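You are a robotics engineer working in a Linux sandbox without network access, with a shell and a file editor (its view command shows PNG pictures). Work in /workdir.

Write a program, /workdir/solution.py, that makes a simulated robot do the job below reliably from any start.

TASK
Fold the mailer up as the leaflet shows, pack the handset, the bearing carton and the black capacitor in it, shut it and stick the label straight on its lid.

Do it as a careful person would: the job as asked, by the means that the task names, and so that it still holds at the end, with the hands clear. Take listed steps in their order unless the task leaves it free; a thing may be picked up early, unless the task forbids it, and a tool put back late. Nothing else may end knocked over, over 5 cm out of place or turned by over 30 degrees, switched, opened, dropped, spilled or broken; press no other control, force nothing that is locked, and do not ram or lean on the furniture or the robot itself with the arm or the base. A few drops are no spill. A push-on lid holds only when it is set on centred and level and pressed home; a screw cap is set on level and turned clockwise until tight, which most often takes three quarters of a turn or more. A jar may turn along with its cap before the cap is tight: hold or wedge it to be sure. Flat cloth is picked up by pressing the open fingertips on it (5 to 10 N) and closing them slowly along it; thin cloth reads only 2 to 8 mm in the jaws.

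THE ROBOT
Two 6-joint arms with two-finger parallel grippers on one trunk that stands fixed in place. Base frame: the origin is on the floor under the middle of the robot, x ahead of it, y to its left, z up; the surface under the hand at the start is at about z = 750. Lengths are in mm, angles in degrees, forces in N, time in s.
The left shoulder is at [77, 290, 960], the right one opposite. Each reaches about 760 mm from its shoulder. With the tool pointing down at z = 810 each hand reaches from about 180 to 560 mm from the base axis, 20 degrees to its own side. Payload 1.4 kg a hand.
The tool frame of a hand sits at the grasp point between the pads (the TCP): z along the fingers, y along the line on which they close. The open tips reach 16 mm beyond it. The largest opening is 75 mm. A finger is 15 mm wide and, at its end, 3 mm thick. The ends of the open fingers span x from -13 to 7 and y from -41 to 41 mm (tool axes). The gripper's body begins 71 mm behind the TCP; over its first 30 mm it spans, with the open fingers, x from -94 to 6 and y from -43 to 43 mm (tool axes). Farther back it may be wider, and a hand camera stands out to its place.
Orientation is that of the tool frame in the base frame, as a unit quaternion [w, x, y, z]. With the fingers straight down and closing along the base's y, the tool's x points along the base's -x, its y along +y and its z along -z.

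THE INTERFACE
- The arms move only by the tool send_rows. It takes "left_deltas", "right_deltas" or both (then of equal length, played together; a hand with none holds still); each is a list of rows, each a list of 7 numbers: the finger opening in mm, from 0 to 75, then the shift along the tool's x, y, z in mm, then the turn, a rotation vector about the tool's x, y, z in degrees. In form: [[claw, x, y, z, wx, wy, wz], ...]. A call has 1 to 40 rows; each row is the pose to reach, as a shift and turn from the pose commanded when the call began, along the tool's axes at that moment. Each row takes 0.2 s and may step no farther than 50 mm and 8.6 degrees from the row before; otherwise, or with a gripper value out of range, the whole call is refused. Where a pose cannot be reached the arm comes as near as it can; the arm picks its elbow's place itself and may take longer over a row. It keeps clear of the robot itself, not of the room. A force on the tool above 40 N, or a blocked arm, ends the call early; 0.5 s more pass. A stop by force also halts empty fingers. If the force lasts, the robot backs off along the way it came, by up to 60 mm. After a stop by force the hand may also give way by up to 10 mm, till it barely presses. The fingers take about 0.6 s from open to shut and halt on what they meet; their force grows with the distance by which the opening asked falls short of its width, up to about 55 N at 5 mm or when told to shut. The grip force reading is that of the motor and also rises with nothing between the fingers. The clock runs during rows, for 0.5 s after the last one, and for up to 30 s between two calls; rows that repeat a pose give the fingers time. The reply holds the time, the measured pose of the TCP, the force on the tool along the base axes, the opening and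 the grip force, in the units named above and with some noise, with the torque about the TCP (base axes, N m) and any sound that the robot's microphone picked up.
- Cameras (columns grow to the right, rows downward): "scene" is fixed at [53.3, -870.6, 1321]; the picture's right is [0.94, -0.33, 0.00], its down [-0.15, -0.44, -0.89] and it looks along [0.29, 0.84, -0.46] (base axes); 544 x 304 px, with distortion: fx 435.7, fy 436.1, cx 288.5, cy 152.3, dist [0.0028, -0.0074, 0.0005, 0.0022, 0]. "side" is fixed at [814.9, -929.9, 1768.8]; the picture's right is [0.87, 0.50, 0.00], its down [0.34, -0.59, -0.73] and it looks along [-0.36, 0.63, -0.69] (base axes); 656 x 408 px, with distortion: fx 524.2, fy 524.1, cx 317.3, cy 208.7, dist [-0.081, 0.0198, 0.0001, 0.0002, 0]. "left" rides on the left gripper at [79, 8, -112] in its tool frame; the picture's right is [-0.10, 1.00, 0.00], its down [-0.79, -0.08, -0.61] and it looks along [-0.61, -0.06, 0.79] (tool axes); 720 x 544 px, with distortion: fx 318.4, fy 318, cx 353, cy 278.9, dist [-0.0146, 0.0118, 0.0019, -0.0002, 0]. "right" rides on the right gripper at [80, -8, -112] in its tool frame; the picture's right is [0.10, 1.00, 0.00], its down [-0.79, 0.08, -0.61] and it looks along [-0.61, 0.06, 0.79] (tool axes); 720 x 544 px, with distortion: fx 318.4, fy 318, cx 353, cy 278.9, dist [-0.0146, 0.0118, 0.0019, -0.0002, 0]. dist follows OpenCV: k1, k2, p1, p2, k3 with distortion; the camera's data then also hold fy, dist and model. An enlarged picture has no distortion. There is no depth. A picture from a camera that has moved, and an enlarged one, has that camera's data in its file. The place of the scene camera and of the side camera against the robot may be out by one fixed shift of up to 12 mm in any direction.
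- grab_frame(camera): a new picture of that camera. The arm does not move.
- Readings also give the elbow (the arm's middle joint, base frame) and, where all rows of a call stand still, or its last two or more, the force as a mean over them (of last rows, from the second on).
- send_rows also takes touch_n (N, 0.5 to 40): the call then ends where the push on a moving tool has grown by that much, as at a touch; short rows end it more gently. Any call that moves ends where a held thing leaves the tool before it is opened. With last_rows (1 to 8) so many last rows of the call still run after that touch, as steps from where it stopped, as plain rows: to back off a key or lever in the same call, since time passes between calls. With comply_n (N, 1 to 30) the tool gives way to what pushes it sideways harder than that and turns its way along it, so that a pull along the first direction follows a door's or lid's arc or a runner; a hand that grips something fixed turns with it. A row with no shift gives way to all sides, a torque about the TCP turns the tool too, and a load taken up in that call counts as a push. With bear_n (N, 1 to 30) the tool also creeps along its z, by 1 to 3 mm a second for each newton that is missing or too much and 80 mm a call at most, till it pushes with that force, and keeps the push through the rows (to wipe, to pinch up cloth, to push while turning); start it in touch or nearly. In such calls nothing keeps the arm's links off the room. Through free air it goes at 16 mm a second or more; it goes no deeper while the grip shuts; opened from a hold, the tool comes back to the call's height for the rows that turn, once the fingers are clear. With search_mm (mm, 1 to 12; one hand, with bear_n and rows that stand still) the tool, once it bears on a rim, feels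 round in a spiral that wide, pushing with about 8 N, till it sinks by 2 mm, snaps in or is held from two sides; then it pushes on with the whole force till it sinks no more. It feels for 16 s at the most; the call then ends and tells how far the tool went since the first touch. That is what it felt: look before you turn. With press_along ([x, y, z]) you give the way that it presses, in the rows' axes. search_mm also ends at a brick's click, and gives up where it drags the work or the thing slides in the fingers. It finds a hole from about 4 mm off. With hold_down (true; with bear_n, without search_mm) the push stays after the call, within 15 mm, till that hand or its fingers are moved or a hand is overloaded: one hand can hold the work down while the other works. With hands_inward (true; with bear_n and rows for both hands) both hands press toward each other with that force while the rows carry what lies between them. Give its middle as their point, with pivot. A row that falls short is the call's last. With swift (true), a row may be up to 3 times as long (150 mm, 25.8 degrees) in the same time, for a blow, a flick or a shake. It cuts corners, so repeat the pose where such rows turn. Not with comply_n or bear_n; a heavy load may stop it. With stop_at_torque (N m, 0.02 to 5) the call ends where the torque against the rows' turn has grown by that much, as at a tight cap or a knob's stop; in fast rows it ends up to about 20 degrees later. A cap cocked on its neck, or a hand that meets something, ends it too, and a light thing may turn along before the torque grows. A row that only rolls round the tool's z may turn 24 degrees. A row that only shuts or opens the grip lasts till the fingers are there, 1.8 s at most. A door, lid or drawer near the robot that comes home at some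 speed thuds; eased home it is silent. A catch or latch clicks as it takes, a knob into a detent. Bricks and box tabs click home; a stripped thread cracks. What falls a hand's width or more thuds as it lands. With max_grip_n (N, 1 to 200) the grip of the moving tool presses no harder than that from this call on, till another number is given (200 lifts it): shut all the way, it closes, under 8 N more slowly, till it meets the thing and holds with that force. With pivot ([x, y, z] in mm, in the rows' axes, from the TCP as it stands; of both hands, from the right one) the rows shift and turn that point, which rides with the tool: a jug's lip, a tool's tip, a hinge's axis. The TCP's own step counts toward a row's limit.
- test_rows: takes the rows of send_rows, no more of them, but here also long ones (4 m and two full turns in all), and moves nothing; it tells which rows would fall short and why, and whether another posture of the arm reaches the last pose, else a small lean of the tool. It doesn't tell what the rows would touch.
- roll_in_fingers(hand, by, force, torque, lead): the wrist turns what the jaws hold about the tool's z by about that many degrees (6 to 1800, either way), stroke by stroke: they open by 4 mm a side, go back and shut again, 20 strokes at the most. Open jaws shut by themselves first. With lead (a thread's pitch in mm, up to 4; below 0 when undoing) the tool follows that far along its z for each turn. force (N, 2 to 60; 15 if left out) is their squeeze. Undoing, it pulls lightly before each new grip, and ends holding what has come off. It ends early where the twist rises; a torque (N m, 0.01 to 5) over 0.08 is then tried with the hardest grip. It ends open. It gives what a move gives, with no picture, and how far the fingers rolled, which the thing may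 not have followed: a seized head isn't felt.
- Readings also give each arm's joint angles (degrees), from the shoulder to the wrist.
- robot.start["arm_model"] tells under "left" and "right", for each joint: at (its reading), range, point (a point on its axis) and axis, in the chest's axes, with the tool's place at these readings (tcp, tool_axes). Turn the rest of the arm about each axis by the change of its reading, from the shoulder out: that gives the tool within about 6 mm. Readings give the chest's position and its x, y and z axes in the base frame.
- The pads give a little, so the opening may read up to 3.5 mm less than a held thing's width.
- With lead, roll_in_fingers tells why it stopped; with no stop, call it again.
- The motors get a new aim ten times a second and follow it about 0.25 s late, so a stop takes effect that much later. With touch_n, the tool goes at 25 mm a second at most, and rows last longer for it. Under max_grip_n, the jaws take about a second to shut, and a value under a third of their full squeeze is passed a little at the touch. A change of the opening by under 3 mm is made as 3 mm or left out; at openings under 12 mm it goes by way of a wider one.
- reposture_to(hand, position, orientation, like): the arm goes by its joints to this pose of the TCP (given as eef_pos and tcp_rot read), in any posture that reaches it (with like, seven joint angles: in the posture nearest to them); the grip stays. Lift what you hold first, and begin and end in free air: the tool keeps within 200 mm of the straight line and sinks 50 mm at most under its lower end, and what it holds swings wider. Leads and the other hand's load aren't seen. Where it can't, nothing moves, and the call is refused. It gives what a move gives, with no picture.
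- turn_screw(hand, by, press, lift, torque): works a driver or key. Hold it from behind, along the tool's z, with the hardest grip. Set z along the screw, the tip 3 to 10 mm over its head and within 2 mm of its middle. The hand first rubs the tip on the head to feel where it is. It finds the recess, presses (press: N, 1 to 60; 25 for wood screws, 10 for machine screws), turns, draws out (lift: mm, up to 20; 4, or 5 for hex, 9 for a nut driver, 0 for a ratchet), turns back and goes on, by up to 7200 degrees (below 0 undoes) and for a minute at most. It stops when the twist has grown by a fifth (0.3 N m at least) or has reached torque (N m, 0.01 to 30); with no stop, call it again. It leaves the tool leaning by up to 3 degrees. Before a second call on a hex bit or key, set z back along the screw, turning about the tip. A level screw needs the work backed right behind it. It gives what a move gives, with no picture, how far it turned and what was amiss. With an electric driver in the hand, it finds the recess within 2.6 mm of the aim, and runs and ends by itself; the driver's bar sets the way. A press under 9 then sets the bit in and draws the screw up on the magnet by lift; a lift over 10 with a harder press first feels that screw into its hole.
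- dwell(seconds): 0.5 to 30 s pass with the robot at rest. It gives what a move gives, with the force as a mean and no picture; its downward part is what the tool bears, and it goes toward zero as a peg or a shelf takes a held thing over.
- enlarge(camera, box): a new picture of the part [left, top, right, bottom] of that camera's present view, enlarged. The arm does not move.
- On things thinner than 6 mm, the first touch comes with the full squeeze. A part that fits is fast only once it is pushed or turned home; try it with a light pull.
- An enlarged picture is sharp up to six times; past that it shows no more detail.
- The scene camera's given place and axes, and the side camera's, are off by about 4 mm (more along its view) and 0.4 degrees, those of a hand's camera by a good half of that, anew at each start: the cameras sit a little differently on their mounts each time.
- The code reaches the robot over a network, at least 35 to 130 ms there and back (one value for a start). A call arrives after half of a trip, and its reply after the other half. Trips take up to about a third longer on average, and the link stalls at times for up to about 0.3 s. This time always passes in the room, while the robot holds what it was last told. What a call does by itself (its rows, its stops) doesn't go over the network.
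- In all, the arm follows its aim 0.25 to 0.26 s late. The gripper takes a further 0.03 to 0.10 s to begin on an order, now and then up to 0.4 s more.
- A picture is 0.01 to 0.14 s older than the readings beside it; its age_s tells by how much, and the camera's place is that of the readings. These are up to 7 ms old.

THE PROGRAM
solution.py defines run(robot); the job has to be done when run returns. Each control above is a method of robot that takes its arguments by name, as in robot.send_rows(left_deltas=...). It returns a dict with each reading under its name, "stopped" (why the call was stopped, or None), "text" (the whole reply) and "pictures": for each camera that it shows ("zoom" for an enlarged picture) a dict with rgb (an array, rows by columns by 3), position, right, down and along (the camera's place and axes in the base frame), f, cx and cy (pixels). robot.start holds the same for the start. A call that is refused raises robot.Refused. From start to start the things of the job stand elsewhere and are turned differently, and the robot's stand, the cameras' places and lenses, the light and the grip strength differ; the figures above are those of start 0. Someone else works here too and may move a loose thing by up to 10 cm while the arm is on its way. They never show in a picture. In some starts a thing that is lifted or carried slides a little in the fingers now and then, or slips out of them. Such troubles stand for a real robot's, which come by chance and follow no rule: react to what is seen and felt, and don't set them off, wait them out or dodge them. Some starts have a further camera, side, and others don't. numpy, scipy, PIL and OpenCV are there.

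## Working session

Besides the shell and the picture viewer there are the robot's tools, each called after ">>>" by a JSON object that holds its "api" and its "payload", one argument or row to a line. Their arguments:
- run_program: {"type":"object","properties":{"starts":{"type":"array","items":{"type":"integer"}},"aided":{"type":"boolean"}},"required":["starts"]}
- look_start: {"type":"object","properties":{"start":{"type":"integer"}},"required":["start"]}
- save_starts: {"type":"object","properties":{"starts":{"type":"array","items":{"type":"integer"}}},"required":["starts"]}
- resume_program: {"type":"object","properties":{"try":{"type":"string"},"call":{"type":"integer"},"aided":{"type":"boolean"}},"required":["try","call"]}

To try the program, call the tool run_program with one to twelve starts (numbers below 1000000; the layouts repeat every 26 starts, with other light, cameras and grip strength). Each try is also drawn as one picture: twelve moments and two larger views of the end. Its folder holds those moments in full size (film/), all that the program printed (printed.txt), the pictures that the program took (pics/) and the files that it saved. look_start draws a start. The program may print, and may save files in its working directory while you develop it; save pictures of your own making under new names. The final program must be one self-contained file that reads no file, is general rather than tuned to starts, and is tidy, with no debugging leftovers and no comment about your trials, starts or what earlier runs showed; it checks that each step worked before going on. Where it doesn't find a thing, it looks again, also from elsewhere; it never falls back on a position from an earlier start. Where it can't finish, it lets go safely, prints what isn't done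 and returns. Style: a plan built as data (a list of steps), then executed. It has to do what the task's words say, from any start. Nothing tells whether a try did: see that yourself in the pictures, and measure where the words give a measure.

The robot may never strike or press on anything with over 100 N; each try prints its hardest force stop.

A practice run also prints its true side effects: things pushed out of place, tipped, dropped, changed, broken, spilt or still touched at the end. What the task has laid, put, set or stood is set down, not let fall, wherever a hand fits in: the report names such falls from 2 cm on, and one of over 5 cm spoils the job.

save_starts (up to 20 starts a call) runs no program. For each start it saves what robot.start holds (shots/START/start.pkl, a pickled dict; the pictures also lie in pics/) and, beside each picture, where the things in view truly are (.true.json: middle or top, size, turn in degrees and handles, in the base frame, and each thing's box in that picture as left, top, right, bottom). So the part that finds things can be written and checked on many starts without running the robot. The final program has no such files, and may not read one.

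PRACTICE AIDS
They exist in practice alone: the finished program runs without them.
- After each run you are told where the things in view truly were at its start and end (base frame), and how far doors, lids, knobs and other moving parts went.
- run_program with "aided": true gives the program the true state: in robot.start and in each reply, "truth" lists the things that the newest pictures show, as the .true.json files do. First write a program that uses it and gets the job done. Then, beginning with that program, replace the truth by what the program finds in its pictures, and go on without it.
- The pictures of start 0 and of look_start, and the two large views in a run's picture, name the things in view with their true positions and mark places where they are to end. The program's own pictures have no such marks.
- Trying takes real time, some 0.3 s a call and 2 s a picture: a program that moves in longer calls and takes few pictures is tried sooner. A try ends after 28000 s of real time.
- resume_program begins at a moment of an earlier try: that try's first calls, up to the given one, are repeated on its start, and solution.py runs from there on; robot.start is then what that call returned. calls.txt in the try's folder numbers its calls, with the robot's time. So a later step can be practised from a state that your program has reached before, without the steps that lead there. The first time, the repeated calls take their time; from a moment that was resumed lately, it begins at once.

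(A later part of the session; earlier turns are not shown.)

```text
truly, parts that move: mailer left inner wall turns from 90 (shut) to 0 (open) degrees: -0 at the start, -0 to -0 on the way, 0 at the end; mailer left wall top turns from 90 (shut) to 0 (open) degrees: -0 at the start, -0 to -0 on the way, -0 at the end; mailer left front ear turns from 90 (shut) to 0 (open) degrees: -0 at the start, -0 to 0.1 on the way, 0.1 at the end; mailer left outer wall turns from 90 (shut) to 0 (open) degrees: 0 at the start, -0.4 to 0.3 on the way, 0.1 at the end; mailer right inner wall turns from 90 (shut) to 0 (open) degrees: -0 at the start, -0 to 0.5 on the way, 0.5 at the end; mailer left back ear turns from 90 (shut) to 0 (open) degrees: 0 at the start, 0 to 0 on the way, -0 at the end; mailer front wall turns from 90 (shut) to 0 (open) degrees: 0 at the start, -6.1 to 15.7 on the way, 1.2 at the end; mailer right wall top turns from 90 (shut) to 0 (open) degrees: -0 at the start, -0 to 0.6 on the way, 0.6 at the end
Trying to lift the lid off the board: the right hand finds nothing to press on
Trying to lift the lid off the board: the right hand finds nothing to press on
Not done: lift the lid off the board; fold the back wall up; fold the front wall up; fold the left ears in and roll the left wall over them; let the b

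start 8: the program ran to its end; ended at 376 s after 377 calls; force stops 0; side effects: none; picture: runs/080_start8/film.png
truly, at the start (base frame, mm): mailer middle [437.0, -40.0, 763.0], turned -90.0 degrees; handset middle [471.0, 241.0, 770.0], turned -63.0 degrees; mailer inside top [441.0, -40.0, 764.0], turned -90.0 degrees; bearing carton middle [366.0, 227.0, 770.0], turned -124.0 degrees; black capacitor middle [369.0, 316.0, 771.0], turned -37.0 degrees; label middle [477.0, -360.0, 837.0], turned -90.0 degrees; mailer right front ear middle [352.0, -148.0, 763.0], turned to -0.0 degrees (shut 90.0, open 0.0); mailer left inner wall middle [437.0, 143.0, 763.0], turned to -0.0 degrees (shut 90.0, open 0.0); mailer front wall middle [350.0, -40.0, 763.0], turned to 0.0 degrees (shut 90.0, open 0.0); mailer left front ear middle [352.0, 68.0, 763.0], turned to -0.0 degrees (shut 90.0, open 0.0); mailer left wall top middle [437.0, 110.0, 763.0], turned to -0.0 degrees (shut 90.0, open 0.0); mailer right outer wall middle [437.0, -157.0, 763.0], turned to 0.0 degrees (shut 90.0, open 0.0); mailer left outer wall middle [437.0, 77.0, 763.0], turned to 0.0 degrees (shut 90.0, open 0.0); mailer right wall top middle [437.0, -190.0, 763.0], turned to -0.0 degrees (shut 90.0, open 0.0); mailer right inner wall middle [437.0, -223.0, 763.0], turned to -0.0 degrees (shut 90.0, open 0.0); mailer right back ear middle [522.0, -148.0, 763.0], turned to 0.0 degrees (shut 90.0, open 0.0)
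truly, at the end (base frame, mm): mailer middle [426.0, 16.0, 763.0], turned -79.0 degrees; handset middle [455.0, 297.0, 770.0], turned -180.0 degrees; mailer inside top [430.0, 17.0, 764.0], turned -79.0 degrees; bearing carton middle [544.0, 296.0, 770.0], turned -180.0 degrees; black capacitor middle [369.0, 316.0, 771.0], turned -37.0 degrees; label middle [477.0, -360.0, 837.0], turned -90.0 degrees; label feeder middle [510.0, -360.0, 799.0], turned -90.0 degrees; mailer left inner wall middle [389.0, 196.0, 763.0], turned to 0.0 degrees (shut 90.0, open 0.0); mailer left wall top middle [396.0, 164.0, 763.0], turned to -0.0 degrees (shut 90.0, open 0.0); mailer left lid wing middle [465.0, 127.0, 881.0], turned to 2.0 degrees (shut 90.0, open 0.0); mailer right inner wall middle [462.0, -163.0, 765.0], turned to 1.1 degrees (shut 90.0, open 0.0); mailer left outer wall middle [402.0, 131.0, 763.0], turned to -0.0 degrees (shut 90.0, open 0.0); mailer left back ear middle [462.0, 134.0, 792.0], turned to -1.2 degrees (shut 90.0, open 0.0); mailer left front ear middle [325.0, 106.0, 778.0], turned to 0.1 degrees (shut 90.0, open 0.0); mailer right front ear middle [367.0, -106.0, 778.0], turned to -1.0 degrees (shut 90.0, open 0.0); mailer right wall top middle [456.0, -131.0, 763.0], turned to 1.1 degrees (shut 90.0, open 0.0)
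truly, parts that move: mailer right front ear turns from 90 (shut) to 0 (open) degrees: -0 at the start, -1.5 to 2.7 on the way, -1 at the end; mailer left inner wall turns from 90 (shut) to 0 (open) degrees: -0 at the start, -0 to -0 on the way, 0 at the end; mailer front wall turns from 90 (shut) to 0 (open) degrees: 0 at the start, -6.3 to 68.1 on the way, 30.8 at the end; mailer left front ear turns from 90 (shut) to 0 (open) degrees: -0 at the start, -0 to 0.1 on the way, 0.1 at the end; mailer left wall top turns from 90 (shut) to 0 (open) degrees: -0 at the start, -0 to -0 on the way, -0 at the end; mailer right outer wall turns from 90 (shut) to 0 (open) degrees: 0 at the start, 0 to 3.2 on the way, 0.4 at the end; mailer left outer wall turns from 90 (shut) to 0 (open) degrees: 0 at the start, -0.3 to 0.5 on the way, -0 at the end; mailer right wall top turns from 90 (shut) to 0 (open) degrees: -0 at the start, -0 to 1.2 on the way, 1.1 at the end
Trying to fold the front wall up: the right hand has no room for its work
Trying to fold the front wall up: the right hand has no room for its work
Not done: fold the front wall up; fold the left ears in and roll the left wall over them; let the box go; fold the right ears in and roll the right wa

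start 9: the program ran to its end; ended at 281 s after 287 calls; force stops 0; side effects: none; picture: runs/080_start9/film.png
truly, at the start (base frame, mm): mailer middle [487.0, 10.0, 763.0], turned -90.0 degrees; handset middle [569.0, 306.0, 770.0], turned -87.0 degrees; mailer inside top [491.0, 10.0, 764.0], turned -90.0 degrees; bearing carton middle [369.0, 386.0, 770.0], turned 125.0 degrees; black capacitor middle [472.0, 387.0, 771.0], turned -39.0 degrees; label middle [527.0, -310.0, 837.0], turned -90.0 degrees; mailer left front ear middle [402.0, 118.0, 763.0], turned to -0.0 degrees (shut 90.0, open 0.0); mailer left inner wall middle [487.0, 193.0, 763.0], turned to -0.0 degrees (shut 90.0, open 0.0); mailer left wall top middle [487.0, 160.0, 763.0], turned to -0.0 degrees (shut 90.0, open 0.0); mailer left outer wall middle [487.0, 127.0, 763.0], turned to 0.0 degrees (shut 90.0, open 0.0); label feeder middle [560.0, -310.0, 799.0], turned -90.0 degrees; mailer front wall middle [400.0, 10.0, 763.0], turned to 0.0 degrees (shut 90.0, open 0.0); mailer right inner wall middle [487.0, -173.0, 763.0], turned to -0.0 degrees (shut 90.0, open 0.0); mailer left back ear middle [572.0, 118.0, 763.0], turned to 0.0 degrees (shut 90.0, open 0.0); mailer right front ear middle [402.0, -98.0, 763.0], turned to -0.0 degrees (shut 90.0, open 0.0); mailer right wall top middle [487.0, -140.0, 763.0], turned to -0.0 degrees (shut 90.0, open 0.0)
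truly, at the end (base frame, mm): mailer middle [426.0, 18.0, 763.0], turned -71.0 degrees; handset middle [569.0, 306.0, 770.0], turned -87.0 degrees; mailer inside top [429.0, 19.0, 764.0], turned -71.0 degrees; bearing carton middle [369.0, 386.0, 770.0], turned 125.0 degrees; black capacitor middle [472.0, 387.0, 771.0], turned -39.0 degrees; label middle [527.0, -310.0, 837.0], turned -90.0 degrees; mailer left inner wall middle [366.0, 191.0, 763.0], turned to 0.1 degrees (shut 90.0, open 0.0); label feeder middle [560.0, -310.0, 799.0], turned -90.0 degrees; mailer left lid wing middle [452.0, 133.0, 881.0], turned to 0.6 degrees (shut 90.0, open 0.0); mailer left wall top middle [377.0, 160.0, 763.0], turned to -0.0 degrees (shut 90.0, open 0.0); mailer left back ear middle [447.0, 139.0, 792.0], turned to -1.3 degrees (shut 90.0, open 0.0); mailer left outer wall middle [388.0, 128.0, 763.0], turned to 0.0 degrees (shut 90.0, open 0.0); mailer right front ear middle [381.0, -112.0, 773.0], turned to 1.2 degrees (shut 90.0, open 0.0); mailer right inner wall middle [485.0, -156.0, 765.0], turned to 1.1 degrees (shut 90.0, open 0.0); mailer left front ear middle [311.0, 93.0, 773.0], turned to 0.2 degrees (shut 90.0, open 0.0); mailer right wall top middle [474.0, -125.0, 763.0], turned to 1.1 degrees (shut 90.0, open 0.0)
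truly, parts that move: mailer left front ear turns from 90 (shut) to 0 (open) degrees: -0 at the start, -0 to 0.2 on the way, 0.2 at the end; mailer left inner wall turns from 90 (shut) to 0 (open) degrees: -0 at the start, -0 to 0.1 on the way, 0.1 at the end; mailer left wall top turns from 90 (shut) to 0 (open) degrees: -0 at the start, -0.1 to -0 on the way, -0 at the end; mailer left outer wall turns from 90 (shut) to 0 (open) degrees: 0 at the start, -0.1 to 0.5 on the way, 0 at the end; mailer front wall turns from 90 (shut) to 0 (open) degrees: 0 at the start, -6.3 to 40.6 on the way, 19.2 at the end; mailer right inner wall turns from 90 (shut) to 0 (open) degrees: -0 at the start, -0 to 1.3 on the way, 1.1 at the end; mailer left back ear turns from 90 (shut) to 0 (open) degrees: 0 at the start, -12.1 to 0 on the way, -1.3 at the end; mailer right front ear turns from 90 (shut) to 0 (open) degrees: -0 at the start, -0 to 2.3 on the way, 1.2 at the end
Trying to fold the front wall up: the right hand has no room for its work
Trying to fold the front wall up: the right hand has no room for its work
Not done: fold the front wall up; fold the left ears in and roll the left wall over them; let the box go; fold the right ears in and roll the right wa

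start 10: the program ran to its end; ended at 662 s after 734 calls; force stops 1, the hardest at 44 N; side effects: none; picture: runs/080_start10/film.png
truly, at the start (base frame, mm): mailer middle [465.0, -100.0, 763.0], turned -54.0 degrees; handset middle [456.0, 294.0, 770.0], turned -12.0 degrees; mailer inside top [468.0, -98.0, 764.0], turned -54.0 degrees; bearing carton middle [353.0, 157.0, 770.0], turned -61.0 degrees; black capacitor middle [438.0, 197.0, 771.0], turned -100.0 degrees; label middle [477.0, -410.0, 837.0], turned -90.0 degrees; mailer left inner wall middle [357.0, 48.0, 763.0], turned to -0.0 degrees (shut 90.0, open 0.0); mailer left wall top middle [376.0, 21.0, 763.0], turned to -0.0 degrees (shut 90.0, open 0.0); mailer left outer wall middle [396.0, -6.0, 763.0], turned to 0.0 degrees (shut 90.0, open 0.0); label feeder middle [510.0, -410.0, 799.0], turned -90.0 degrees; mailer left back ear middle [470.0, 38.0, 763.0], turned to 0.0 degrees (shut 90.0, open 0.0); mailer left front ear middle [332.0, -63.0, 763.0], turned to -0.0 degrees (shut 90.0, open 0.0); mailer left lid wing middle [546.0, 84.0, 763.0], turned to 0.0 degrees (shut 90.0, open 0.0); mailer right front ear middle [460.0, -238.0, 763.0], turned to -0.0 degrees (shut 90.0, open 0.0); mailer back wall middle [535.0, -49.0, 763.0], turned to -0.0 degrees (shut 90.0, open 0.0); mailer front wall middle [395.0, -151.0, 763.0], turned to 0.0 degrees (shut 90.0, open 0.0)
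truly, at the end (base frame, mm): mailer middle [420.0, -19.0, 763.0], turned -89.0 degrees; handset middle [456.0, 294.0, 770.0], turned -12.0 degrees; mailer inside top [424.0, -18.0, 764.0], turned -89.0 degrees; bearing carton middle [362.0, 290.0, 770.0], turned -90.0 degrees; black capacitor middle [527.0, 273.0, 771.0], turned -90.0 degrees; label middle [477.0, -410.0, 837.0], turned -90.0 degrees; label feeder middle [510.0, -410.0, 799.0], turned -90.0 degrees; mailer right inner wall middle [422.0, -202.0, 764.0], turned to 1.0 degrees (shut 90.0, open 0.0); mailer right wall top middle [422.0, -169.0, 763.0], turned to 0.9 degrees (shut 90.0, open 0.0); mailer right front ear middle [361.0, -128.0, 792.0], turned to -0.8 degrees (shut 90.0, open 0.0); mailer left wall top middle [418.0, 106.0, 814.0], turned to 34.5 degrees (shut 90.0, open 0.0); mailer right lid wing middle [487.0, -118.0, 881.0], turned to 0.0 degrees (shut 90.0, open 0.0); mailer left inner wall middle [418.0, 79.0, 830.0], turned to 67.1 degrees (shut 90.0, open 0.0); mailer left lid wing middle [484.0, 83.0, 881.0], turned to 0.1 degrees (shut 90.0, open 0.0); mailer right outer wall middle [421.0, -136.0, 763.0], turned to -0.0 degrees (shut 90.0, open 0.0); mailer left outer wall middle [418.0, 87.0, 787.0], turned to 51.1 degrees (shut 90.0, open 0.0)
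truly, parts that move: mailer left inner wall turns from 90 (shut) to 0 (open) degrees: -0 at the start, -0 to 110.3 on the way, 67.1 at the end; mailer left wall top turns from 90 (shut) to 0 (open) degrees: -0 at the start, -0 to 77.4 on the way, 34.5 at the end; mailer left outer wall turns from 90 (shut) to 0 (open) degrees: 0 at the start, -0.5 to 90.4 on the way, 51.1 at the end; mailer left back ear turns from 90 (shut) to 0 (open) degrees: 0 at the start, -10.4 to 143.3 on the way, 84.2 at the end; mailer left front ear turns from 90 (shut) to 0 (open) degrees: -0 at the start, -6.1 to 153.8 on the way, 87.2 at the end; mailer left lid wing turns from 90 (shut) to 0 (open) degrees: 0 at the start, -9.6 to 27.5 on the way, 0.1 at the end; mailer right front ear turns from 90 (shut) to 0 (open) degrees: -0 at the start, -6.1 to 3.5 on the way, -0.8 at the end; mailer back wall turns from 90 (shut) to 0 (open) degrees: -0 at the start, -1.2 to 132.6 on the way, 85 at the end
Trying to fold the left ears in and roll the left wall over them: the tabs do not click into the floor
Trying to fold the left ears in and roll the left wall over them: stopped in row 31 (left hand): the force on the tool passed its limit at 44 N (the r
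Not done: fold the left ears in and roll the left wall over them; let the box go; fold the right ears in and roll the right wall over them; draw the b

start 12: the program ran to its end; ended at 137 s after 174 calls; force stops 0; side effects: none; picture: runs/080_start12/film.png
truly, at the start (base frame, mm): mailer middle [468.0, -72.0, 763.0], turned -161.0 degrees; handset middle [482.0, 153.0, 770.0], turned 61.0 degrees; mailer inside top [469.0, -76.0, 764.0], turned -161.0 degrees; bearing carton middle [261.0, 174.0, 770.0], turned 91.0 degrees; black capacitor middle [294.0, 61.0, 771.0], turned -172.0 degrees; label middle [427.0, -460.0, 837.0], turned -90.0 degrees; mailer right back ear middle [394.0, -188.0, 763.0], turned to 0.0 degrees (shut 90.0, open 0.0); mailer right inner wall middle [295.0, -133.0, 763.0], turned to -0.0 degrees (shut 90.0, open 0.0); mailer right wall top middle [326.0, -122.0, 763.0], turned to -0.0 degrees (shut 90.0, open 0.0); mailer right outer wall middle [358.0, -111.0, 763.0], turned to 0.0 degrees (shut 90.0, open 0.0); mailer right lid wing middle [431.0, -270.0, 763.0], turned to 0.0 degrees (shut 90.0, open 0.0); packing board middle [469.0, -140.0, 756.0], turned -90.0 degrees; mailer right front ear middle [338.0, -27.0, 763.0], turned to -0.0 degrees (shut 90.0, open 0.0); mailer back wall middle [497.0, -154.0, 763.0], turned to -0.0 degrees (shut 90.0, open 0.0); mailer front wall middle [439.0, 10.0, 763.0], turned to 0.0 degrees (shut 90.0, open 0.0); mailer lid middle [525.0, -235.0, 763.0], turned to -0.0 degrees (shut 90.0, open 0.0)
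truly, at the end (base frame, mm): mailer middle [468.0, -72.0, 763.0], turned -161.0 degrees; handset middle [392.0, 238.0, 770.0], turned 120.0 degrees; mailer inside top [469.0, -76.0, 764.0], turned -161.0 degrees; bearing carton middle [261.0, 174.0, 770.0], turned 91.0 degrees; black capacitor middle [366.0, 124.0, 771.0], turned -169.0 degrees; label middle [427.0, -460.0, 837.0], turned -90.0 degrees; label feeder middle [460.0, -460.0, 799.0], turned -90.0 degrees; mailer right lid wing middle [431.0, -270.0, 763.0], turned to 0.0 degrees (shut 90.0, open 0.0); mailer right back ear middle [394.0, -188.0, 763.0], turned to 0.0 degrees (shut 90.0, open 0.0); mailer tuck flap middle [553.0, -313.0, 763.0], turned to -0.0 degrees (shut 90.0, open 0.0); mailer lid middle [525.0, -235.0, 763.0], turned to -0.0 degrees (shut 90.0, open 0.0); mailer right inner wall middle [295.0, -133.0, 763.0], turned to -0.0 degrees (shut 90.0, open 0.0); mailer right wall top middle [326.0, -122.0, 763.0], turned to -0.0 degrees (shut 90.0, open 0.0); mailer right outer wall middle [358.0, -111.0, 763.0], turned to 0.0 degrees (shut 90.0, open 0.0); mailer back wall middle [497.0, -154.0, 763.0], turned to -0.0 degrees (shut 90.0, open 0.0); packing board middle [469.0, -140.0, 756.0], turned -90.0 degrees
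truly, parts that move: mailer right back ear turns from 90 (shut) to 0 (open) degrees: 0 at the start, 0 to 0 on the way, 0 at the end; mailer right inner wall turns from 90 (shut) to 0 (open) degrees: -0 at the start, -0 to -0 on the way, -0 at the end; mailer right wall top turns from 90 (shut) to 0 (open) degrees: -0 at the start, -0 to -0 on the way, -0 at the end; mailer right outer wall turns from 90 (shut) to 0 (open) degrees: 0 at the start, 0 to 0 on the way, 0 at the end; mailer right lid wing turns from 90 (shut) to 0 (open) degrees: 0 at the start, 0 to 0 on the way, 0 at the end; mailer right front ear turns from 90 (shut) to 0 (open) degrees: -0 at the start, -0 to -0 on the way, -0 at the end; mailer back wall turns from 90 (shut) to 0 (open) degrees: -0 at the start, -0 to -0 on the way, -0 at the end; mailer front wall turns from 90 (shut) to 0 (open) degrees: 0 at the start, 0 to 0 on the way, 0 at the end
Trying to clear the space: the black capacitor is not in the fingers
Trying to clear the space: left hand would fall short: row 15 (row 15: the arm would meet the other arm; short by 5.0 mm and 2.0 degrees; no clear pos
Not done: clear the space; lift the lid off the board; fold the back wall up; fold the front wall up; fold the left ears in and roll the left wall ove
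   label-lid [ 180.8 -165.9   74. ] yaw -19 tilt 0

start 15: the program ran to its end; ended at 271 s after 285 calls; force stops 0; side effects: none; picture: runs/080_start15/film.png
truly, at the start (base frame, mm): mailer middle [387.0, -40.0, 763.0], turned -90.0 degrees; handset middle [304.0, 232.0, 770.0], turned 106.0 degrees; mailer inside top [391.0, -40.0, 764.0], turned -90.0 degrees; bearing carton middle [451.0, 298.0, 770.0], turned -87.0 degrees; black capacitor middle [283.0, 326.0, 771.0], turned 129.0 degrees; label middle [427.0, -360.0, 837.0], turned -90.0 degrees; mailer right front ear middle [302.0, -148.0, 763.0], turned to -0.0 degrees (shut 90.0, open 0.0); mailer front wall middle [300.0, -40.0, 763.0], turned to 0.0 degrees (shut 90.0, open 0.0); mailer right outer wall middle [387.0, -157.0, 763.0], turned to 0.0 degrees (shut 90.0, open 0.0); mailer right wall top middle [387.0, -190.0, 763.0], turned to -0.0 degrees (shut 90.0, open 0.0); mailer right inner wall middle [387.0, -223.0, 763.0], turned to -0.0 degrees (shut 90.0, open 0.0); mailer right back ear middle [472.0, -148.0, 763.0], turned to 0.0 degrees (shut 90.0, open 0.0); mailer left inner wall middle [387.0, 143.0, 763.0], turned to -0.0 degrees (shut 90.0, open 0.0); mailer left front ear middle [302.0, 68.0, 763.0], turned to -0.0 degrees (shut 90.0, open 0.0); mailer left wall top middle [387.0, 110.0, 763.0], turned to -0.0 degrees (shut 90.0, open 0.0); mailer back wall middle [474.0, -40.0, 763.0], turned to -0.0 degrees (shut 90.0, open 0.0)
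truly, at the end (base frame, mm): mailer middle [423.0, 12.0, 763.0], turned -78.0 degrees; handset middle [304.0, 232.0, 770.0], turned 106.0 degrees; mailer inside top [427.0, 13.0, 764.0], turned -78.0 degrees; bearing carton middle [451.0, 298.0, 770.0], turned -87.0 degrees; black capacitor middle [283.0, 326.0, 771.0], turned 129.0 degrees; label middle [427.0, -360.0, 837.0], turned -90.0 degrees; label feeder middle [460.0, -360.0, 799.0], turned -90.0 degrees; mailer left inner wall middle [386.0, 192.0, 763.0], turned to 0.0 degrees (shut 90.0, open 0.0); mailer left lid wing middle [467.0, 124.0, 881.0], turned to 1.9 degrees (shut 90.0, open 0.0); mailer left wall top middle [393.0, 160.0, 763.0], turned to 0.0 degrees (shut 90.0, open 0.0); mailer right inner wall middle [459.0, -167.0, 765.0], turned to 1.1 degrees (shut 90.0, open 0.0); mailer left back ear middle [459.0, 130.0, 792.0], turned to -1.3 degrees (shut 90.0, open 0.0); mailer left outer wall middle [399.0, 127.0, 763.0], turned to 0.0 degrees (shut 90.0, open 0.0); mailer right front ear middle [365.0, -110.0, 778.0], turned to -0.7 degrees (shut 90.0, open 0.0); mailer left front ear middle [322.0, 102.0, 779.0], turned to 0.1 degrees (shut 90.0, open 0.0); mailer right wall top middle [453.0, -135.0, 763.0], turned to 1.1 degrees (shut 90.0, open 0.0)
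truly, parts that move: mailer right front ear turns from 90 (shut) to 0 (open) degrees: -0 at the start, -0.7 to 2 on the way, -0.7 at the end; mailer front wall turns from 90 (shut) to 0 (open) degrees: 0 at the start, -5.9 to 67.3 on the way, 32.3 at the end; mailer right outer wall turns from 90 (shut) to 0 (open) degrees: 0 at the start, 0 to 3.1 on the way, 0.4 at the end; mailer right wall top turns from 90 (shut) to 0 (open) degrees: -0 at the start, -0 to 1.2 on the way, 1.1 at the end; mailer right inner wall turns from 90 (shut) to 0 (open) degrees: -0 at the start, -0 to 1.1 on the way, 1.1 at the end; mailer right back ear turns from 90 (shut) to 0 (open) degrees: 0 at the start, -1.3 to 1.4 on the way, -1.3 at the end; mailer left inner wall turns from 90 (shut) to 0 (open) degrees: -0 at the start, -0 to -0 on the way, 0 at the end; mailer left front ear turns from 90 (shut) to 0 (open) degrees: -0 at the start, -0 to 0.1 on the way, 0.1 at the end
Trying to fold the front wall up: the left hand finds nothing to press on
Trying to fold the front wall up: the left hand finds nothing to press on
Not done: fold the front wall up; fold the left ears in and roll the left wall over them; let the box go; fold the right ears in and roll the right wa

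start 18: the program ran to its end; ended at 625 s after 667 calls; force stops 0; side effects: none; picture: runs/080_start18/film.png
truly, at the start (base frame, mm): mailer middle [387.0, 10.0, 763.0], turned -90.0 degrees; handset middle [479.0, 260.0, 770.0], turned -55.0 degrees; mailer inside top [391.0, 10.0, 764.0], turned -90.0 degrees; bearing carton middle [272.0, 365.0, 770.0], turned 15.0 degrees; black capacitor middle [281.0, 225.0, 771.0], turned 5.0 degrees; label middle [427.0, -310.0, 837.0], turned -90.0 degrees; mailer right front ear middle [302.0, -98.0, 763.0], turned to -0.0 degrees (shut 90.0, open 0.0); mailer front wall middle [300.0, 10.0, 763.0], turned to 0.0 degrees (shut 90.0, open 0.0); mailer left inner wall middle [387.0, 193.0, 763.0], turned to -0.0 degrees (shut 90.0, open 0.0); mailer right outer wall middle [387.0, -107.0, 763.0], turned to 0.0 degrees (shut 90.0, open 0.0); mailer left wall top middle [387.0, 160.0, 763.0], turned to -0.0 degrees (shut 90.0, open 0.0); mailer right wall top middle [387.0, -140.0, 763.0], turned to -0.0 degrees (shut 90.0, open 0.0); mailer left front ear middle [302.0, 118.0, 763.0], turned to -0.0 degrees (shut 90.0, open 0.0); mailer right inner wall middle [387.0, -173.0, 763.0], turned to -0.0 degrees (shut 90.0, open 0.0); mailer left outer wall middle [387.0, 127.0, 763.0], turned to 0.0 degrees (shut 90.0, open 0.0); mailer right back ear middle [472.0, -98.0, 763.0], turned to 0.0 degrees (shut 90.0, open 0.0)
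truly, at the end (base frame, mm): mailer middle [434.0, -6.0, 763.0], turned -88.0 degrees; handset middle [407.0, 310.0, 770.0], turned 1.0 degrees; mailer inside top [438.0, -6.0, 764.0], turned -88.0 degrees; bearing carton middle [272.0, 365.0, 770.0], turned 15.0 degrees; black capacitor middle [282.0, 225.0, 771.0], turned 5.0 degrees; label middle [427.0, -310.0, 837.0], turned -90.0 degrees; label feeder middle [460.0, -310.0, 799.0], turned -90.0 degrees; mailer right inner wall middle [440.0, -189.0, 765.0], turned to 1.2 degrees (shut 90.0, open 0.0); mailer right wall top middle [439.0, -156.0, 763.0], turned to 1.2 degrees (shut 90.0, open 0.0); mailer right front ear middle [378.0, -116.0, 792.0], turned to -0.7 degrees (shut 90.0, open 0.0); mailer left wall top middle [429.0, 119.0, 814.0], turned to 32.7 degrees (shut 90.0, open 0.0); mailer left inner wall middle [430.0, 90.0, 827.0], turned to 74.8 degrees (shut 90.0, open 0.0); mailer right lid wing middle [508.0, -104.0, 880.0], turned to 0.0 degrees (shut 90.0, open 0.0); mailer right outer wall middle [438.0, -123.0, 763.0], turned to 0.4 degrees (shut 90.0, open 0.0); mailer left outer wall middle [430.0, 99.0, 787.0], turned to 51.6 degrees (shut 90.0, open 0.0); mailer left lid wing middle [516.0, 93.0, 878.0], turned to -39.7 degrees (shut 90.0, open 0.0)
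truly, parts that move: mailer right front ear turns from 90 (shut) to 0 (open) degrees: -0 at the start, -1.6 to 2.6 on the way, -0.7 at the end; mailer front wall turns from 90 (shut) to 0 (open) degrees: 0 at the start, -5.9 to 144.7 on the way, 84.1 at the end; mailer left inner wall turns from 90 (shut) to 0 (open) degrees: -0 at the start, -0 to 125.8 on the way, 74.8 at the end; mailer right outer wall turns from 90 (shut) to 0 (open) degrees: 0 at the start, 0 to 3.2 on the way, 0.4 at the end; mailer left wall top turns from 90 (shut) to 0 (open) degrees: -0 at the start, -0 to 58.1 on the way, 32.7 at the end; mailer right wall top turns from 90 (shut) to 0 (open) degrees: -0 at the start, -0 to 6 on the way, 1.2 at the end; mailer left front ear turns from 90 (shut) to 0 (open) degrees: -0 at the start, -7.9 to 153.4 on the way, 89.1 at the end; mailer right inner wall turns from 90 (shut) to 0 (open) degrees: -0 at the start, -0 to 1.2 on the way, 1.2 at the end
Trying to fold the front wall up: the right hand has no room for its work
Trying to fold the left ears in and roll the left wall over them: the mailer is not where it should be
Trying to fold the left ears in and roll the left wall over them: the tabs do not click into the floor
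Not done: fold the left ears in and roll the left wall over them; let the box go; fold the right ears in and roll the right wall over them; draw the b

start 20: the program ran to its end; ended at 366 s after 398 calls; force stops 0; side effects: none; picture: runs/080_start20/film.png
truly, at the start (base frame, mm): mailer middle [396.0, -135.0, 763.0], turned -63.0 degrees; handset middle [462.0, 212.0, 770.0], turned 5.0 degrees; mailer inside top [400.0, -133.0, 764.0], turned -63.0 degrees; bearing carton middle [319.0, 127.0, 770.0], turned 109.0 degrees; black capacitor middle [275.0, 238.0, 771.0], turned 3.0 degrees; label middle [427.0, -460.0, 837.0], turned -90.0 degrees; mailer left inner wall middle [313.0, 28.0, 763.0], turned to -0.0 degrees (shut 90.0, open 0.0); mailer left wall top middle [328.0, -1.0, 763.0], turned to -0.0 degrees (shut 90.0, open 0.0); mailer front wall middle [319.0, -174.0, 763.0], turned to 0.0 degrees (shut 90.0, open 0.0); mailer left outer wall middle [343.0, -31.0, 763.0], turned to 0.0 degrees (shut 90.0, open 0.0); mailer left back ear middle [423.0, 0.0, 763.0], turned to 0.0 degrees (shut 90.0, open 0.0); mailer left front ear middle [271.0, -77.0, 763.0], turned to -0.0 degrees (shut 90.0, open 0.0); mailer right front ear middle [369.0, -270.0, 763.0], turned to -0.0 degrees (shut 90.0, open 0.0); mailer left lid wing middle [506.0, 33.0, 763.0], turned to 0.0 degrees (shut 90.0, open 0.0); mailer right outer wall middle [449.0, -239.0, 763.0], turned to 0.0 degrees (shut 90.0, open 0.0); packing board middle [469.0, -140.0, 756.0], turned -90.0 degrees
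truly, at the end (base frame, mm): mailer middle [408.0, -42.0, 763.0], turned -85.0 degrees; handset middle [387.0, 234.0, 770.0], turned 121.0 degrees; mailer inside top [412.0, -42.0, 764.0], turned -85.0 degrees; bearing carton middle [312.0, 130.0, 770.0], turned 104.0 degrees; black capacitor middle [275.0, 238.0, 771.0], turned 3.0 degrees; label middle [427.0, -460.0, 837.0], turned -90.0 degrees; label feeder middle [460.0, -460.0, 799.0], turned -90.0 degrees; mailer right inner wall middle [425.0, -225.0, 765.0], turned to 1.1 degrees (shut 90.0, open 0.0); mailer left inner wall middle [390.0, 140.0, 763.0], turned to -0.0 degrees (shut 90.0, open 0.0); mailer right wall top middle [422.0, -192.0, 763.0], turned to 1.1 degrees (shut 90.0, open 0.0); mailer right front ear middle [338.0, -157.0, 779.0], turned to -1.2 degrees (shut 90.0, open 0.0); mailer left wall top middle [393.0, 107.0, 763.0], turned to 0.1 degrees (shut 90.0, open 0.0); mailer left lid wing middle [463.0, 64.0, 881.0], turned to 1.2 degrees (shut 90.0, open 0.0); mailer right lid wing middle [482.0, -136.0, 881.0], turned to 0.0 degrees (shut 90.0, open 0.0); mailer right outer wall middle [419.0, -159.0, 763.0], turned to 0.3 degrees (shut 90.0, open 0.0); mailer left front ear middle [318.0, 58.0, 780.0], turned to 0.1 degrees (shut 90.0, open 0.0)
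truly, parts that move: mailer left inner wall turns from 90 (shut) to 0 (open) degrees: -0 at the start, -0 to -0 on the way, -0 at the end; mailer left wall top turns from 90 (shut) to 0 (open) degrees: -0 at the start, -0 to 0.1 on the way, 0.1 at the end; mailer front wall turns from 90 (shut) to 0 (open) degrees: 0 at the start, -5.3 to 69.5 on the way, 34.9 at the end; mailer left outer wall turns from 90 (shut) to 0 (open) degrees: 0 at the start, -0.4 to 0.6 on the way, 0 at the end; mailer left back ear turns from 90 (shut) to 0 (open) degrees: 0 at the start, -10.9 to 0 on the way, -1.3 at the end; mailer left front ear turns from 90 (shut) to 0 (open) degrees: -0 at the start, -0 to 0.1 on the way, 0.1 at the end; mailer right front ear turns from 90 (shut) to 0 (open) degrees: -0 at the start, -1.2 to 3.4 on the way, -1.2 at the end; mailer left lid wing turns from 90 (shut) to 0 (open) degrees: 0 at the start, -19 to 27.5 on the way, 1.2 at the end
Trying to clear the space: the handset is not in the fingers
Trying to fold the front wall up: the left hand finds nothing to press on
Trying to fold the front wall up: the left hand finds nothing to press on
Not done: fold the front wall up; fold the left ears in and roll the left wall over them; let the box go; fold the right ears in and roll the right wa

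start 21: the program ran to its end; ended at 488 s after 578 calls; force stops 0; side effects: none; picture: runs/080_start21/film.png
truly, at the start (base frame, mm): mailer middle [387.0, 10.0, 763.0], turned -90.0 degrees; handset middle [487.0, 332.0, 770.0], turned -6.0 degrees; mailer inside top [391.0, 10.0, 764.0], turned -90.0 degrees; bearing carton middle [299.0, 359.0, 770.0], turned -77.0 degrees; black capacitor middle [472.0, 244.0, 771.0], turned 176.0 degrees; label middle [427.0, -310.0, 837.0], turned -90.0 degrees; mailer front wall middle [300.0, 10.0, 763.0], turned to 0.0 degrees (shut 90.0, open 0.0); mailer right front ear middle [302.0, -98.0, 763.0], turned to -0.0 degrees (shut 90.0, open 0.0); mailer left inner wall middle [387.0, 193.0, 763.0], turned to -0.0 degrees (shut 90.0, open 0.0); mailer left wall top middle [387.0, 160.0, 763.0], turned to -0.0 degrees (shut 90.0, open 0.0); mailer left front ear middle [302.0, 118.0, 763.0], turned to -0.0 degrees (shut 90.0, open 0.0); mailer right outer wall middle [387.0, -107.0, 763.0], turned to 0.0 degrees (shut 90.0, open 0.0); mailer left outer wall middle [387.0, 127.0, 763.0], turned to 0.0 degrees (shut 90.0, open 0.0); mailer right wall top middle [387.0, -140.0, 763.0], turned to -0.0 degrees (shut 90.0, open 0.0); mailer right inner wall middle [387.0, -173.0, 763.0], turned to -0.0 degrees (shut 90.0, open 0.0); mailer back wall middle [474.0, 10.0, 763.0], turned to -0.0 degrees (shut 90.0, open 0.0)
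truly, at the end (base frame, mm): mailer middle [414.0, 0.0, 763.0], turned -90.0 degrees; handset middle [487.0, 332.0, 770.0], turned -6.0 degrees; mailer inside top [418.0, 0.0, 764.0], turned -90.0 degrees; bearing carton middle [299.0, 359.0, 770.0], turned -77.0 degrees; black capacitor middle [473.0, 245.0, 771.0], turned 176.0 degrees; label middle [427.0, -310.0, 837.0], turned -90.0 degrees; label feeder middle [460.0, -310.0, 799.0], turned -90.0 degrees; mailer left inner wall middle [413.0, 178.0, 792.0], turned to 0.9 degrees (shut 90.0, open 0.0); mailer right inner wall middle [414.0, -183.0, 765.0], turned to 1.2 degrees (shut 90.0, open 0.0); mailer left wall top middle [413.0, 149.0, 777.0], turned to 12.8 degrees (shut 90.0, open 0.0); mailer right wall top middle [414.0, -150.0, 764.0], turned to 1.2 degrees (shut 90.0, open 0.0); mailer right front ear middle [354.0, -108.0, 792.0], turned to -0.8 degrees (shut 90.0, open 0.0); mailer right lid wing middle [485.0, -100.0, 880.0], turned to 0.0 degrees (shut 90.0, open 0.0); mailer left lid wing middle [487.0, 101.0, 880.0], turned to -6.6 degrees (shut 90.0, open 0.0); mailer left outer wall middle [413.0, 117.0, 770.0], turned to 12.4 degrees (shut 90.0, open 0.0); mailer left front ear middle [377.0, 91.0, 795.0], turned to 72.7 degrees (shut 90.0, open 0.0)
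truly, parts that move: mailer front wall turns from 90 (shut) to 0 (open) degrees: 0 at the start, -6 to 143.3 on the way, 83.1 at the end; mailer right front ear turns from 90 (shut) to 0 (open) degrees: -0 at the start, -0.8 to 2.8 on the way, -0.8 at the end; mailer left inner wall turns from 90 (shut) to 0 (open) degrees: -0 at the start, -0 to 14.1 on the way, 0.9 at the end; mailer left wall top turns from 90 (shut) to 0 (open) degrees: -0 at the start, -0.1 to 30.8 on the way, 12.8 at the end; mailer left front ear turns from 90 (shut) to 0 (open) degrees: -0 at the start, -6.4 to 156.5 on the way, 72.7 at the end; mailer right outer wall turns from 90 (shut) to 0 (open) degrees: 0 at the start, 0 to 3.1 on the way, 0.4 at the end; mailer left outer wall turns from 90 (shut) to 0 (open) degrees: 0 at the start, -0.4 to 90.5 on the way, 12.4 at the end; mailer right wall top turns from 90 (shut) to 0 (open) degrees: -0 at the start, -0 to 4.6 on the way, 1.2 at the end
Trying to fold the left ears in and roll the left wall over them: the mailer is not where it should be
Trying to fold the left ears in and roll the left wall over them: the mailer is not where it should be
Not done: fold the left ears in and roll the left wall over them; let the box go; fold the right ears in and roll the right wall over them; draw the b

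start 24: the program ran to its end; ended at 284 s after 309 calls; force stops 0; side effects: none; picture: runs/080_start24/film.png
truly, at the start (base frame, mm): mailer middle [487.0, 10.0, 763.0], turned -90.0 degrees; handset middle [548.0, 301.0, 770.0], turned 175.0 degrees; mailer inside top [491.0, 10.0, 764.0], turned -90.0 degrees; bearing carton middle [364.0, 267.0, 770.0], turned 134.0 degrees; black capacitor middle [411.0, 388.0, 771.0], turned -117.0 degrees; label middle [527.0, -310.0, 837.0], turned -90.0 degrees; label feeder middle [560.0, -310.0, 799.0], turned -90.0 degrees; mailer right inner wall middle [487.0, -173.0, 763.0], turned to -0.0 degrees (shut 90.0, open 0.0); mailer right front ear middle [402.0, -98.0, 763.0], turned to -0.0 degrees (shut 90.0, open 0.0); mailer right wall top middle [487.0, -140.0, 763.0], turned to -0.0 degrees (shut 90.0, open 0.0); mailer right outer wall middle [487.0, -107.0, 763.0], turned to 0.0 degrees (shut 90.0, open 0.0)
truly, at the end (base frame, mm): mailer middle [420.0, 10.0, 763.0], turned -80.0 degrees; handset middle [548.0, 301.0, 770.0], turned 175.0 degrees; mailer inside top [424.0, 11.0, 764.0], turned -80.0 degrees; bearing carton middle [364.0, 267.0, 770.0], turned 134.0 degrees; black capacitor middle [411.0, 388.0, 771.0], turned -117.0 degrees; label middle [527.0, -310.0, 837.0], turned -90.0 degrees; mailer left inner wall middle [390.0, 191.0, 763.0], turned to 0.0 degrees (shut 90.0, open 0.0); label feeder middle [560.0, -310.0, 799.0], turned -90.0 degrees; mailer left wall top middle [395.0, 159.0, 763.0], turned to -0.0 degrees (shut 90.0, open 0.0); mailer left lid wing middle [466.0, 120.0, 881.0], turned to 2.0 degrees (shut 90.0, open 0.0); mailer right inner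 wall middle [451.0, -170.0, 765.0], turned to 1.2 degrees (shut 90.0, open 0.0); mailer right front ear middle [360.0, -110.0, 780.0], turned to 1.3 degrees (shut 90.0, open 0.0); mailer left outer wall middle [401.0, 126.0, 763.0], turned to 0.0 degrees (shut 90.0, open 0.0); mailer left front ear middle [323.0, 104.0, 780.0], turned to 1.3 degrees (shut 90.0, open 0.0); mailer left back ear middle [461.0, 127.0, 792.0], turned to -1.2 degrees (shut 90.0, open 0.0); mailer right wall top middle [446.0, -138.0, 763.0], turned to 1.1 degrees (shut 90.0, open 0.0)
truly, parts that move: mailer right inner wall turns from 90 (shut) to 0 (open) degrees: -0 at the start, -0 to 1.2 on the way, 1.2 at the end; mailer right front ear turns from 90 (shut) to 0 (open) degrees: -0 at the start, -0 to 2.5 on the way, 1.3 at the end; mailer right wall top turns from 90 (shut) to 0 (open) degrees: -0 at the start, -0 to 1.2 on the way, 1.1 at the end; mailer right outer wall turns from 90 (shut) to 0 (open) degrees: 0 at the start, 0 to 3.3 on the way, 0.3 at the end; mailer right back ear turns from 90 (shut) to 0 (open) degrees: 0 at the start, -1.2 to 0.1 on the way, -1.2 at the end; mailer left inner wall turns from 90 (shut) to 0 (open) degrees: -0 at the start, -0 to -0 on the way, 0 at the end; mailer left wall top turns from 90 (shut) to 0 (open) degrees: -0 at the start, -0 to -0 on the way, -0 at the end; mailer left front ear turns from 90 (shut) to 0 (open) degrees: -0 at the start, -0 to 1.4 on the way, 1.3 at the end
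Trying to fold the front wall up: the right hand has no room for its work
Trying to fold the front wall up: the right hand has no room for its work
Not done: fold the front wall up; fold the left ears in and roll the left wall over them; let the box go; fold the right ears in and roll the right wa
```

```bash
cd /workdir && cat dev/dry_rest.txt | grep -v aside | cut -c1-200 | grep -v " ok "; cat dev/harness.py | cut -c1-200 | sed -n 1,140p
```

```text
dev/dryall.sh: line 4: 16484 Killed                     python3 /workdir/dev/dry.py $2 $3 $(seq 1 2 25) > /workdir/dev/dryB.txt 2>&1


# ======== dev harness
final_run=run
import pickle, time, traceback, glob, os
np.set_printoptions(precision=1, suppress=True, linewidth=220)
import builtins
def print(*a,**k):
    t=' '.join(map(str,a))
    if LOGGING: open('detail.txt','a').write(t+'\n')
    if not LOGGING or t.startswith(('Trying','Not done','The mailer','   label-lid')): builtins.print(t[:150] if LOGGING else t,**k)
LOGGING=False
class Spy:
    def __init__(s, robot, n=0):
        s._r=robot; s.start=robot.start; s.Refused=robot.Refused; s.n=n; s.truth=robot.start.get('truth'); s.clock=0; s.pic=None; s.log=[]
    def __getattr__(s, name):
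        f=getattr(s._r,name)
        def call(**k):
            r=f(**k); s.n+=1
            if r.get('truth') is not None: s.truth=r['truth']
            s.clock=r.get('clock',s.clock)
            for t in r.get('truth') or []:
                if t['name'] in ('mailer','label',*ITEMS):
                    p=np.array(t['centre']); o=s.__dict__.setdefault('last',{}).get(t['name'],p); s.last[t['name']]=p
                    if np.linalg.norm(p-o)>12: print('   MOVED',s.n,t['name'],o,'->',p,'yaw',t['yaw'],'tilt',t['tilt'])
            if r.get('pictures'): s.pic=list(r['pictures'].values())[0]
            for key in r:
                if 'sound' in key or 'heard' in key: print('   SOUND',s.n,key,r[key])
            if name=='test_rows' and 'every row' not in r['text']: print('   VERDICT',s.n,r['text'][:200].replace('\n',' '))
            if name=='send_rows':
                t=r['text'].split('clock')[0].strip()
                if t or r['stopped']: print('   TEXT',s.n,r['stopped'],t[:400])
                for l in r['text'].split('\n'):
                    if 'out of reach' in l or 'leant' in l: print('   REACH',s.n,l[:220])
                s.log.append((s.n,{a:b for a,b in r.items() if a not in('pictures',)}))
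            return r
        return call
def state_of(cell):
    d=dict(cell.__dict__); d.pop('robot'); d['arms']={h:dict(a.__dict__) for h,a in cell.arms.items()}
    d['mailer']=None if cell.mailer is None else (cell.mailer.floor,cell.mailer.angles); return d
def restore(cell,d):
    d=dict(d); arms={}; d.setdefault('clicks',0); d.setdefault('end',400. if d['label'] is None else d['label'][1,3]+760); d.setdefault('labelled',False); d.setdefault('label_grip',None)
    for h,a in d['arms'].items(): arms[h]=Arm(h); arms[h].__dict__.update(a)
    d['arms']=arms; d['mailer']=d['mailer'] and Mailer(*d['mailer']); cell.__dict__.update(d)
TNAME={'front wall':'front','back wall':'back','lid':'lid','tuck flap':'tuck'}
def true_state(cell):
    fl=None; ang={}
    for t in cell.robot.truth or []:
        n=t['name']
        if n=='mailer': fl=(np.array(t['centre']),t['yaw']+90,t['tilt'])
        elif n.startswith('mailer ') and 'now' in t:
            k=n[7:]; k=TNAME.get(k,k).replace(' outer wall',' outer').replace(' inner wall',' inner').replace(' wall top',' top').replace(' lid wing',' wing'); ang[k]=t['now']
    return fl,ang
def short(n): return ''.join(w[0] for w in n.split()).upper() if ' ' in n else n
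def report(cell,tag=''):
    m=cell.mailer; fl,ang=true_state(cell); s='   [%d t%.0f %s]'%(cell.robot.n,cell.robot.clock,tag)
    if m is not None:
        s+=' M %s yaw %.1f'%(m.floor[:3,3],m.yaw())
        if fl is not None:
            W=getattr(cell,'to_world',np.eye(4)); s+=' (true %s %.0f tilt %s)'%(apply(W,fl[0]),wrap(fl[1]+yaw_of(W)),fl[2])
        s+=' '+' '.join('%s %.0f/%s'%(short(n),m.angles.get(n,-999),'%.0f'%ang[n] if n in ang else '?') for n in list(CREASES)+[k for k in ang if k not in CREASES] if (abs(m.angles.get(n,9))>2.5 or ab
    print(s)
def tipinfo(cell,h,tag=''):
    a=cell.arms[h]; print('   [%d %s] %s tip(m) %s miss %s F %s w %.1f'%(cell.robot.n,tag,h[0],apply(inv(cell.mailer.floor),a.tip()),cell.miss(h),a.force,a.width))
_view=Cell.view
def spy_view(cell,camera,*a):
    v=_view(cell,camera,*a)
    if isinstance(cell.robot,Spy):
        st=state_of(cell); st.pop('fixed')
        pickle.dump(dict(pic=cell.robot.pic,camera=v.camera,clear=np.packbits(v.clear),name=camera,state=st,truth=cell.robot.truth),open('v%04d.pkl'%cell.robot.n,'wb'))
    return v
Cell.view=spy_view
def snap(cell,tag='',cams=('scene','side')):
    if not cams: cell.robot.grab_frame(camera='scene')
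    for c in cams:
        if c in HANDS or c in cell.fixed: cell.view(c)
    report(cell,tag)
def run(robot):
    global PLAN, recover, ATTEMPTS, LOGGING
    LOGGING=True
    k0=0; flat=[(i,st) for i,S in enumerate(PLAN) for st in S.steps]; ATTEMPTS=TRIES
    if RESUME:
        run_,k0=RESUME; ck=pickle.load(open(glob.glob('/workdir/runs/%s/ck%02d.pkl'%(run_,k0))[0],'rb'))
        cell=Cell.__new__(Cell); restore(cell,ck['state']); cell.robot=Spy(robot,ck['n'])
    else: cell=Cell(Spy(robot))
    class Stop(BaseException): pass
    skip=[k0]
    def wrapped(k,action):
        def go(cell,*args):
            if k<skip[0]: return
            skip[0]=0
            if not os.path.exists('ck%02d.pkl'%k): pickle.dump(dict(state=state_of(cell),n=cell.robot.n),open('ck%02d.pkl'%k,'wb'))
            if k==STOP: raise Stop
            t=time.time(); c=time.process_time(); n=cell.robot.n; print('== %d %s %s (call %d)'%(k,action.__name__,' '.join(getattr(a,'__name__',a) for a in args),cell.robot.n))
            try: action(cell,*args)
            except Exception as e:
                print('FAILED',repr(e),[f.name+':'+str(f.lineno) for f in traceback.extract_tb(e.__traceback__)][1:])
                for h in HANDS: cell.mailer and tipinfo(cell,h)
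                try: snap(cell,'fail',('scene','side','left','right'))
                except Exception as e2: print(repr(e2))
                raise
            finally: pickle.dump(cell.robot.log,open('log.pkl','wb'))
            if action is calibrate_arms:
                fl,_=true_state(cell)
                if fl is not None: cell.to_world=cell.mailer.floor@inv(lying(fl[0][0],fl[0][1],fl[1]))
            if cell.robot.n>n and action is not park: report(cell,'real %.0f cpu %.0f'%(time.time()-t,time.process_time()-c))
        return go
    PLAN=[S._replace(steps=[(wrapped(k,st[0]),*st[1:]) for k,(j,st) in enumerate(flat) if j==i]) for i,S in enumerate(PLAN) if i>=flat[k0][0]]
    _recover=recover
    def recover(cell,creases):
        try: _recover(cell,creases)
        except Exception as e:
            print('RECOVERY FAILED',repr(e),[f.name+':'+str(f.lineno) for f in traceback.extract_tb(e.__traceback__)][1:]); raise
        finally: report(cell,'recovered')
    globals()['Cell']=lambda r:cell
    try: final_run(cell.robot)
    except Stop: pass
    snap(cell,'end',('side',))
    T={t['name']:t for t in cell.robot.truth or []}
    if 'label' in T and 'mailer lid' in T and hasattr(cell,'to_world'):
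        t=T['label']; y=T['mailer']['yaw']+90 if 'mailer' in T else cell.mailer.yaw()-yaw_of(cell.to_world)
        print('   label-lid',rz(-y)@(np.subtract(t['centre'],T['mailer lid']['centre'])),'yaw %.0f'%wrap(t['yaw']+90-y,90),'tilt',t['tilt'])
```

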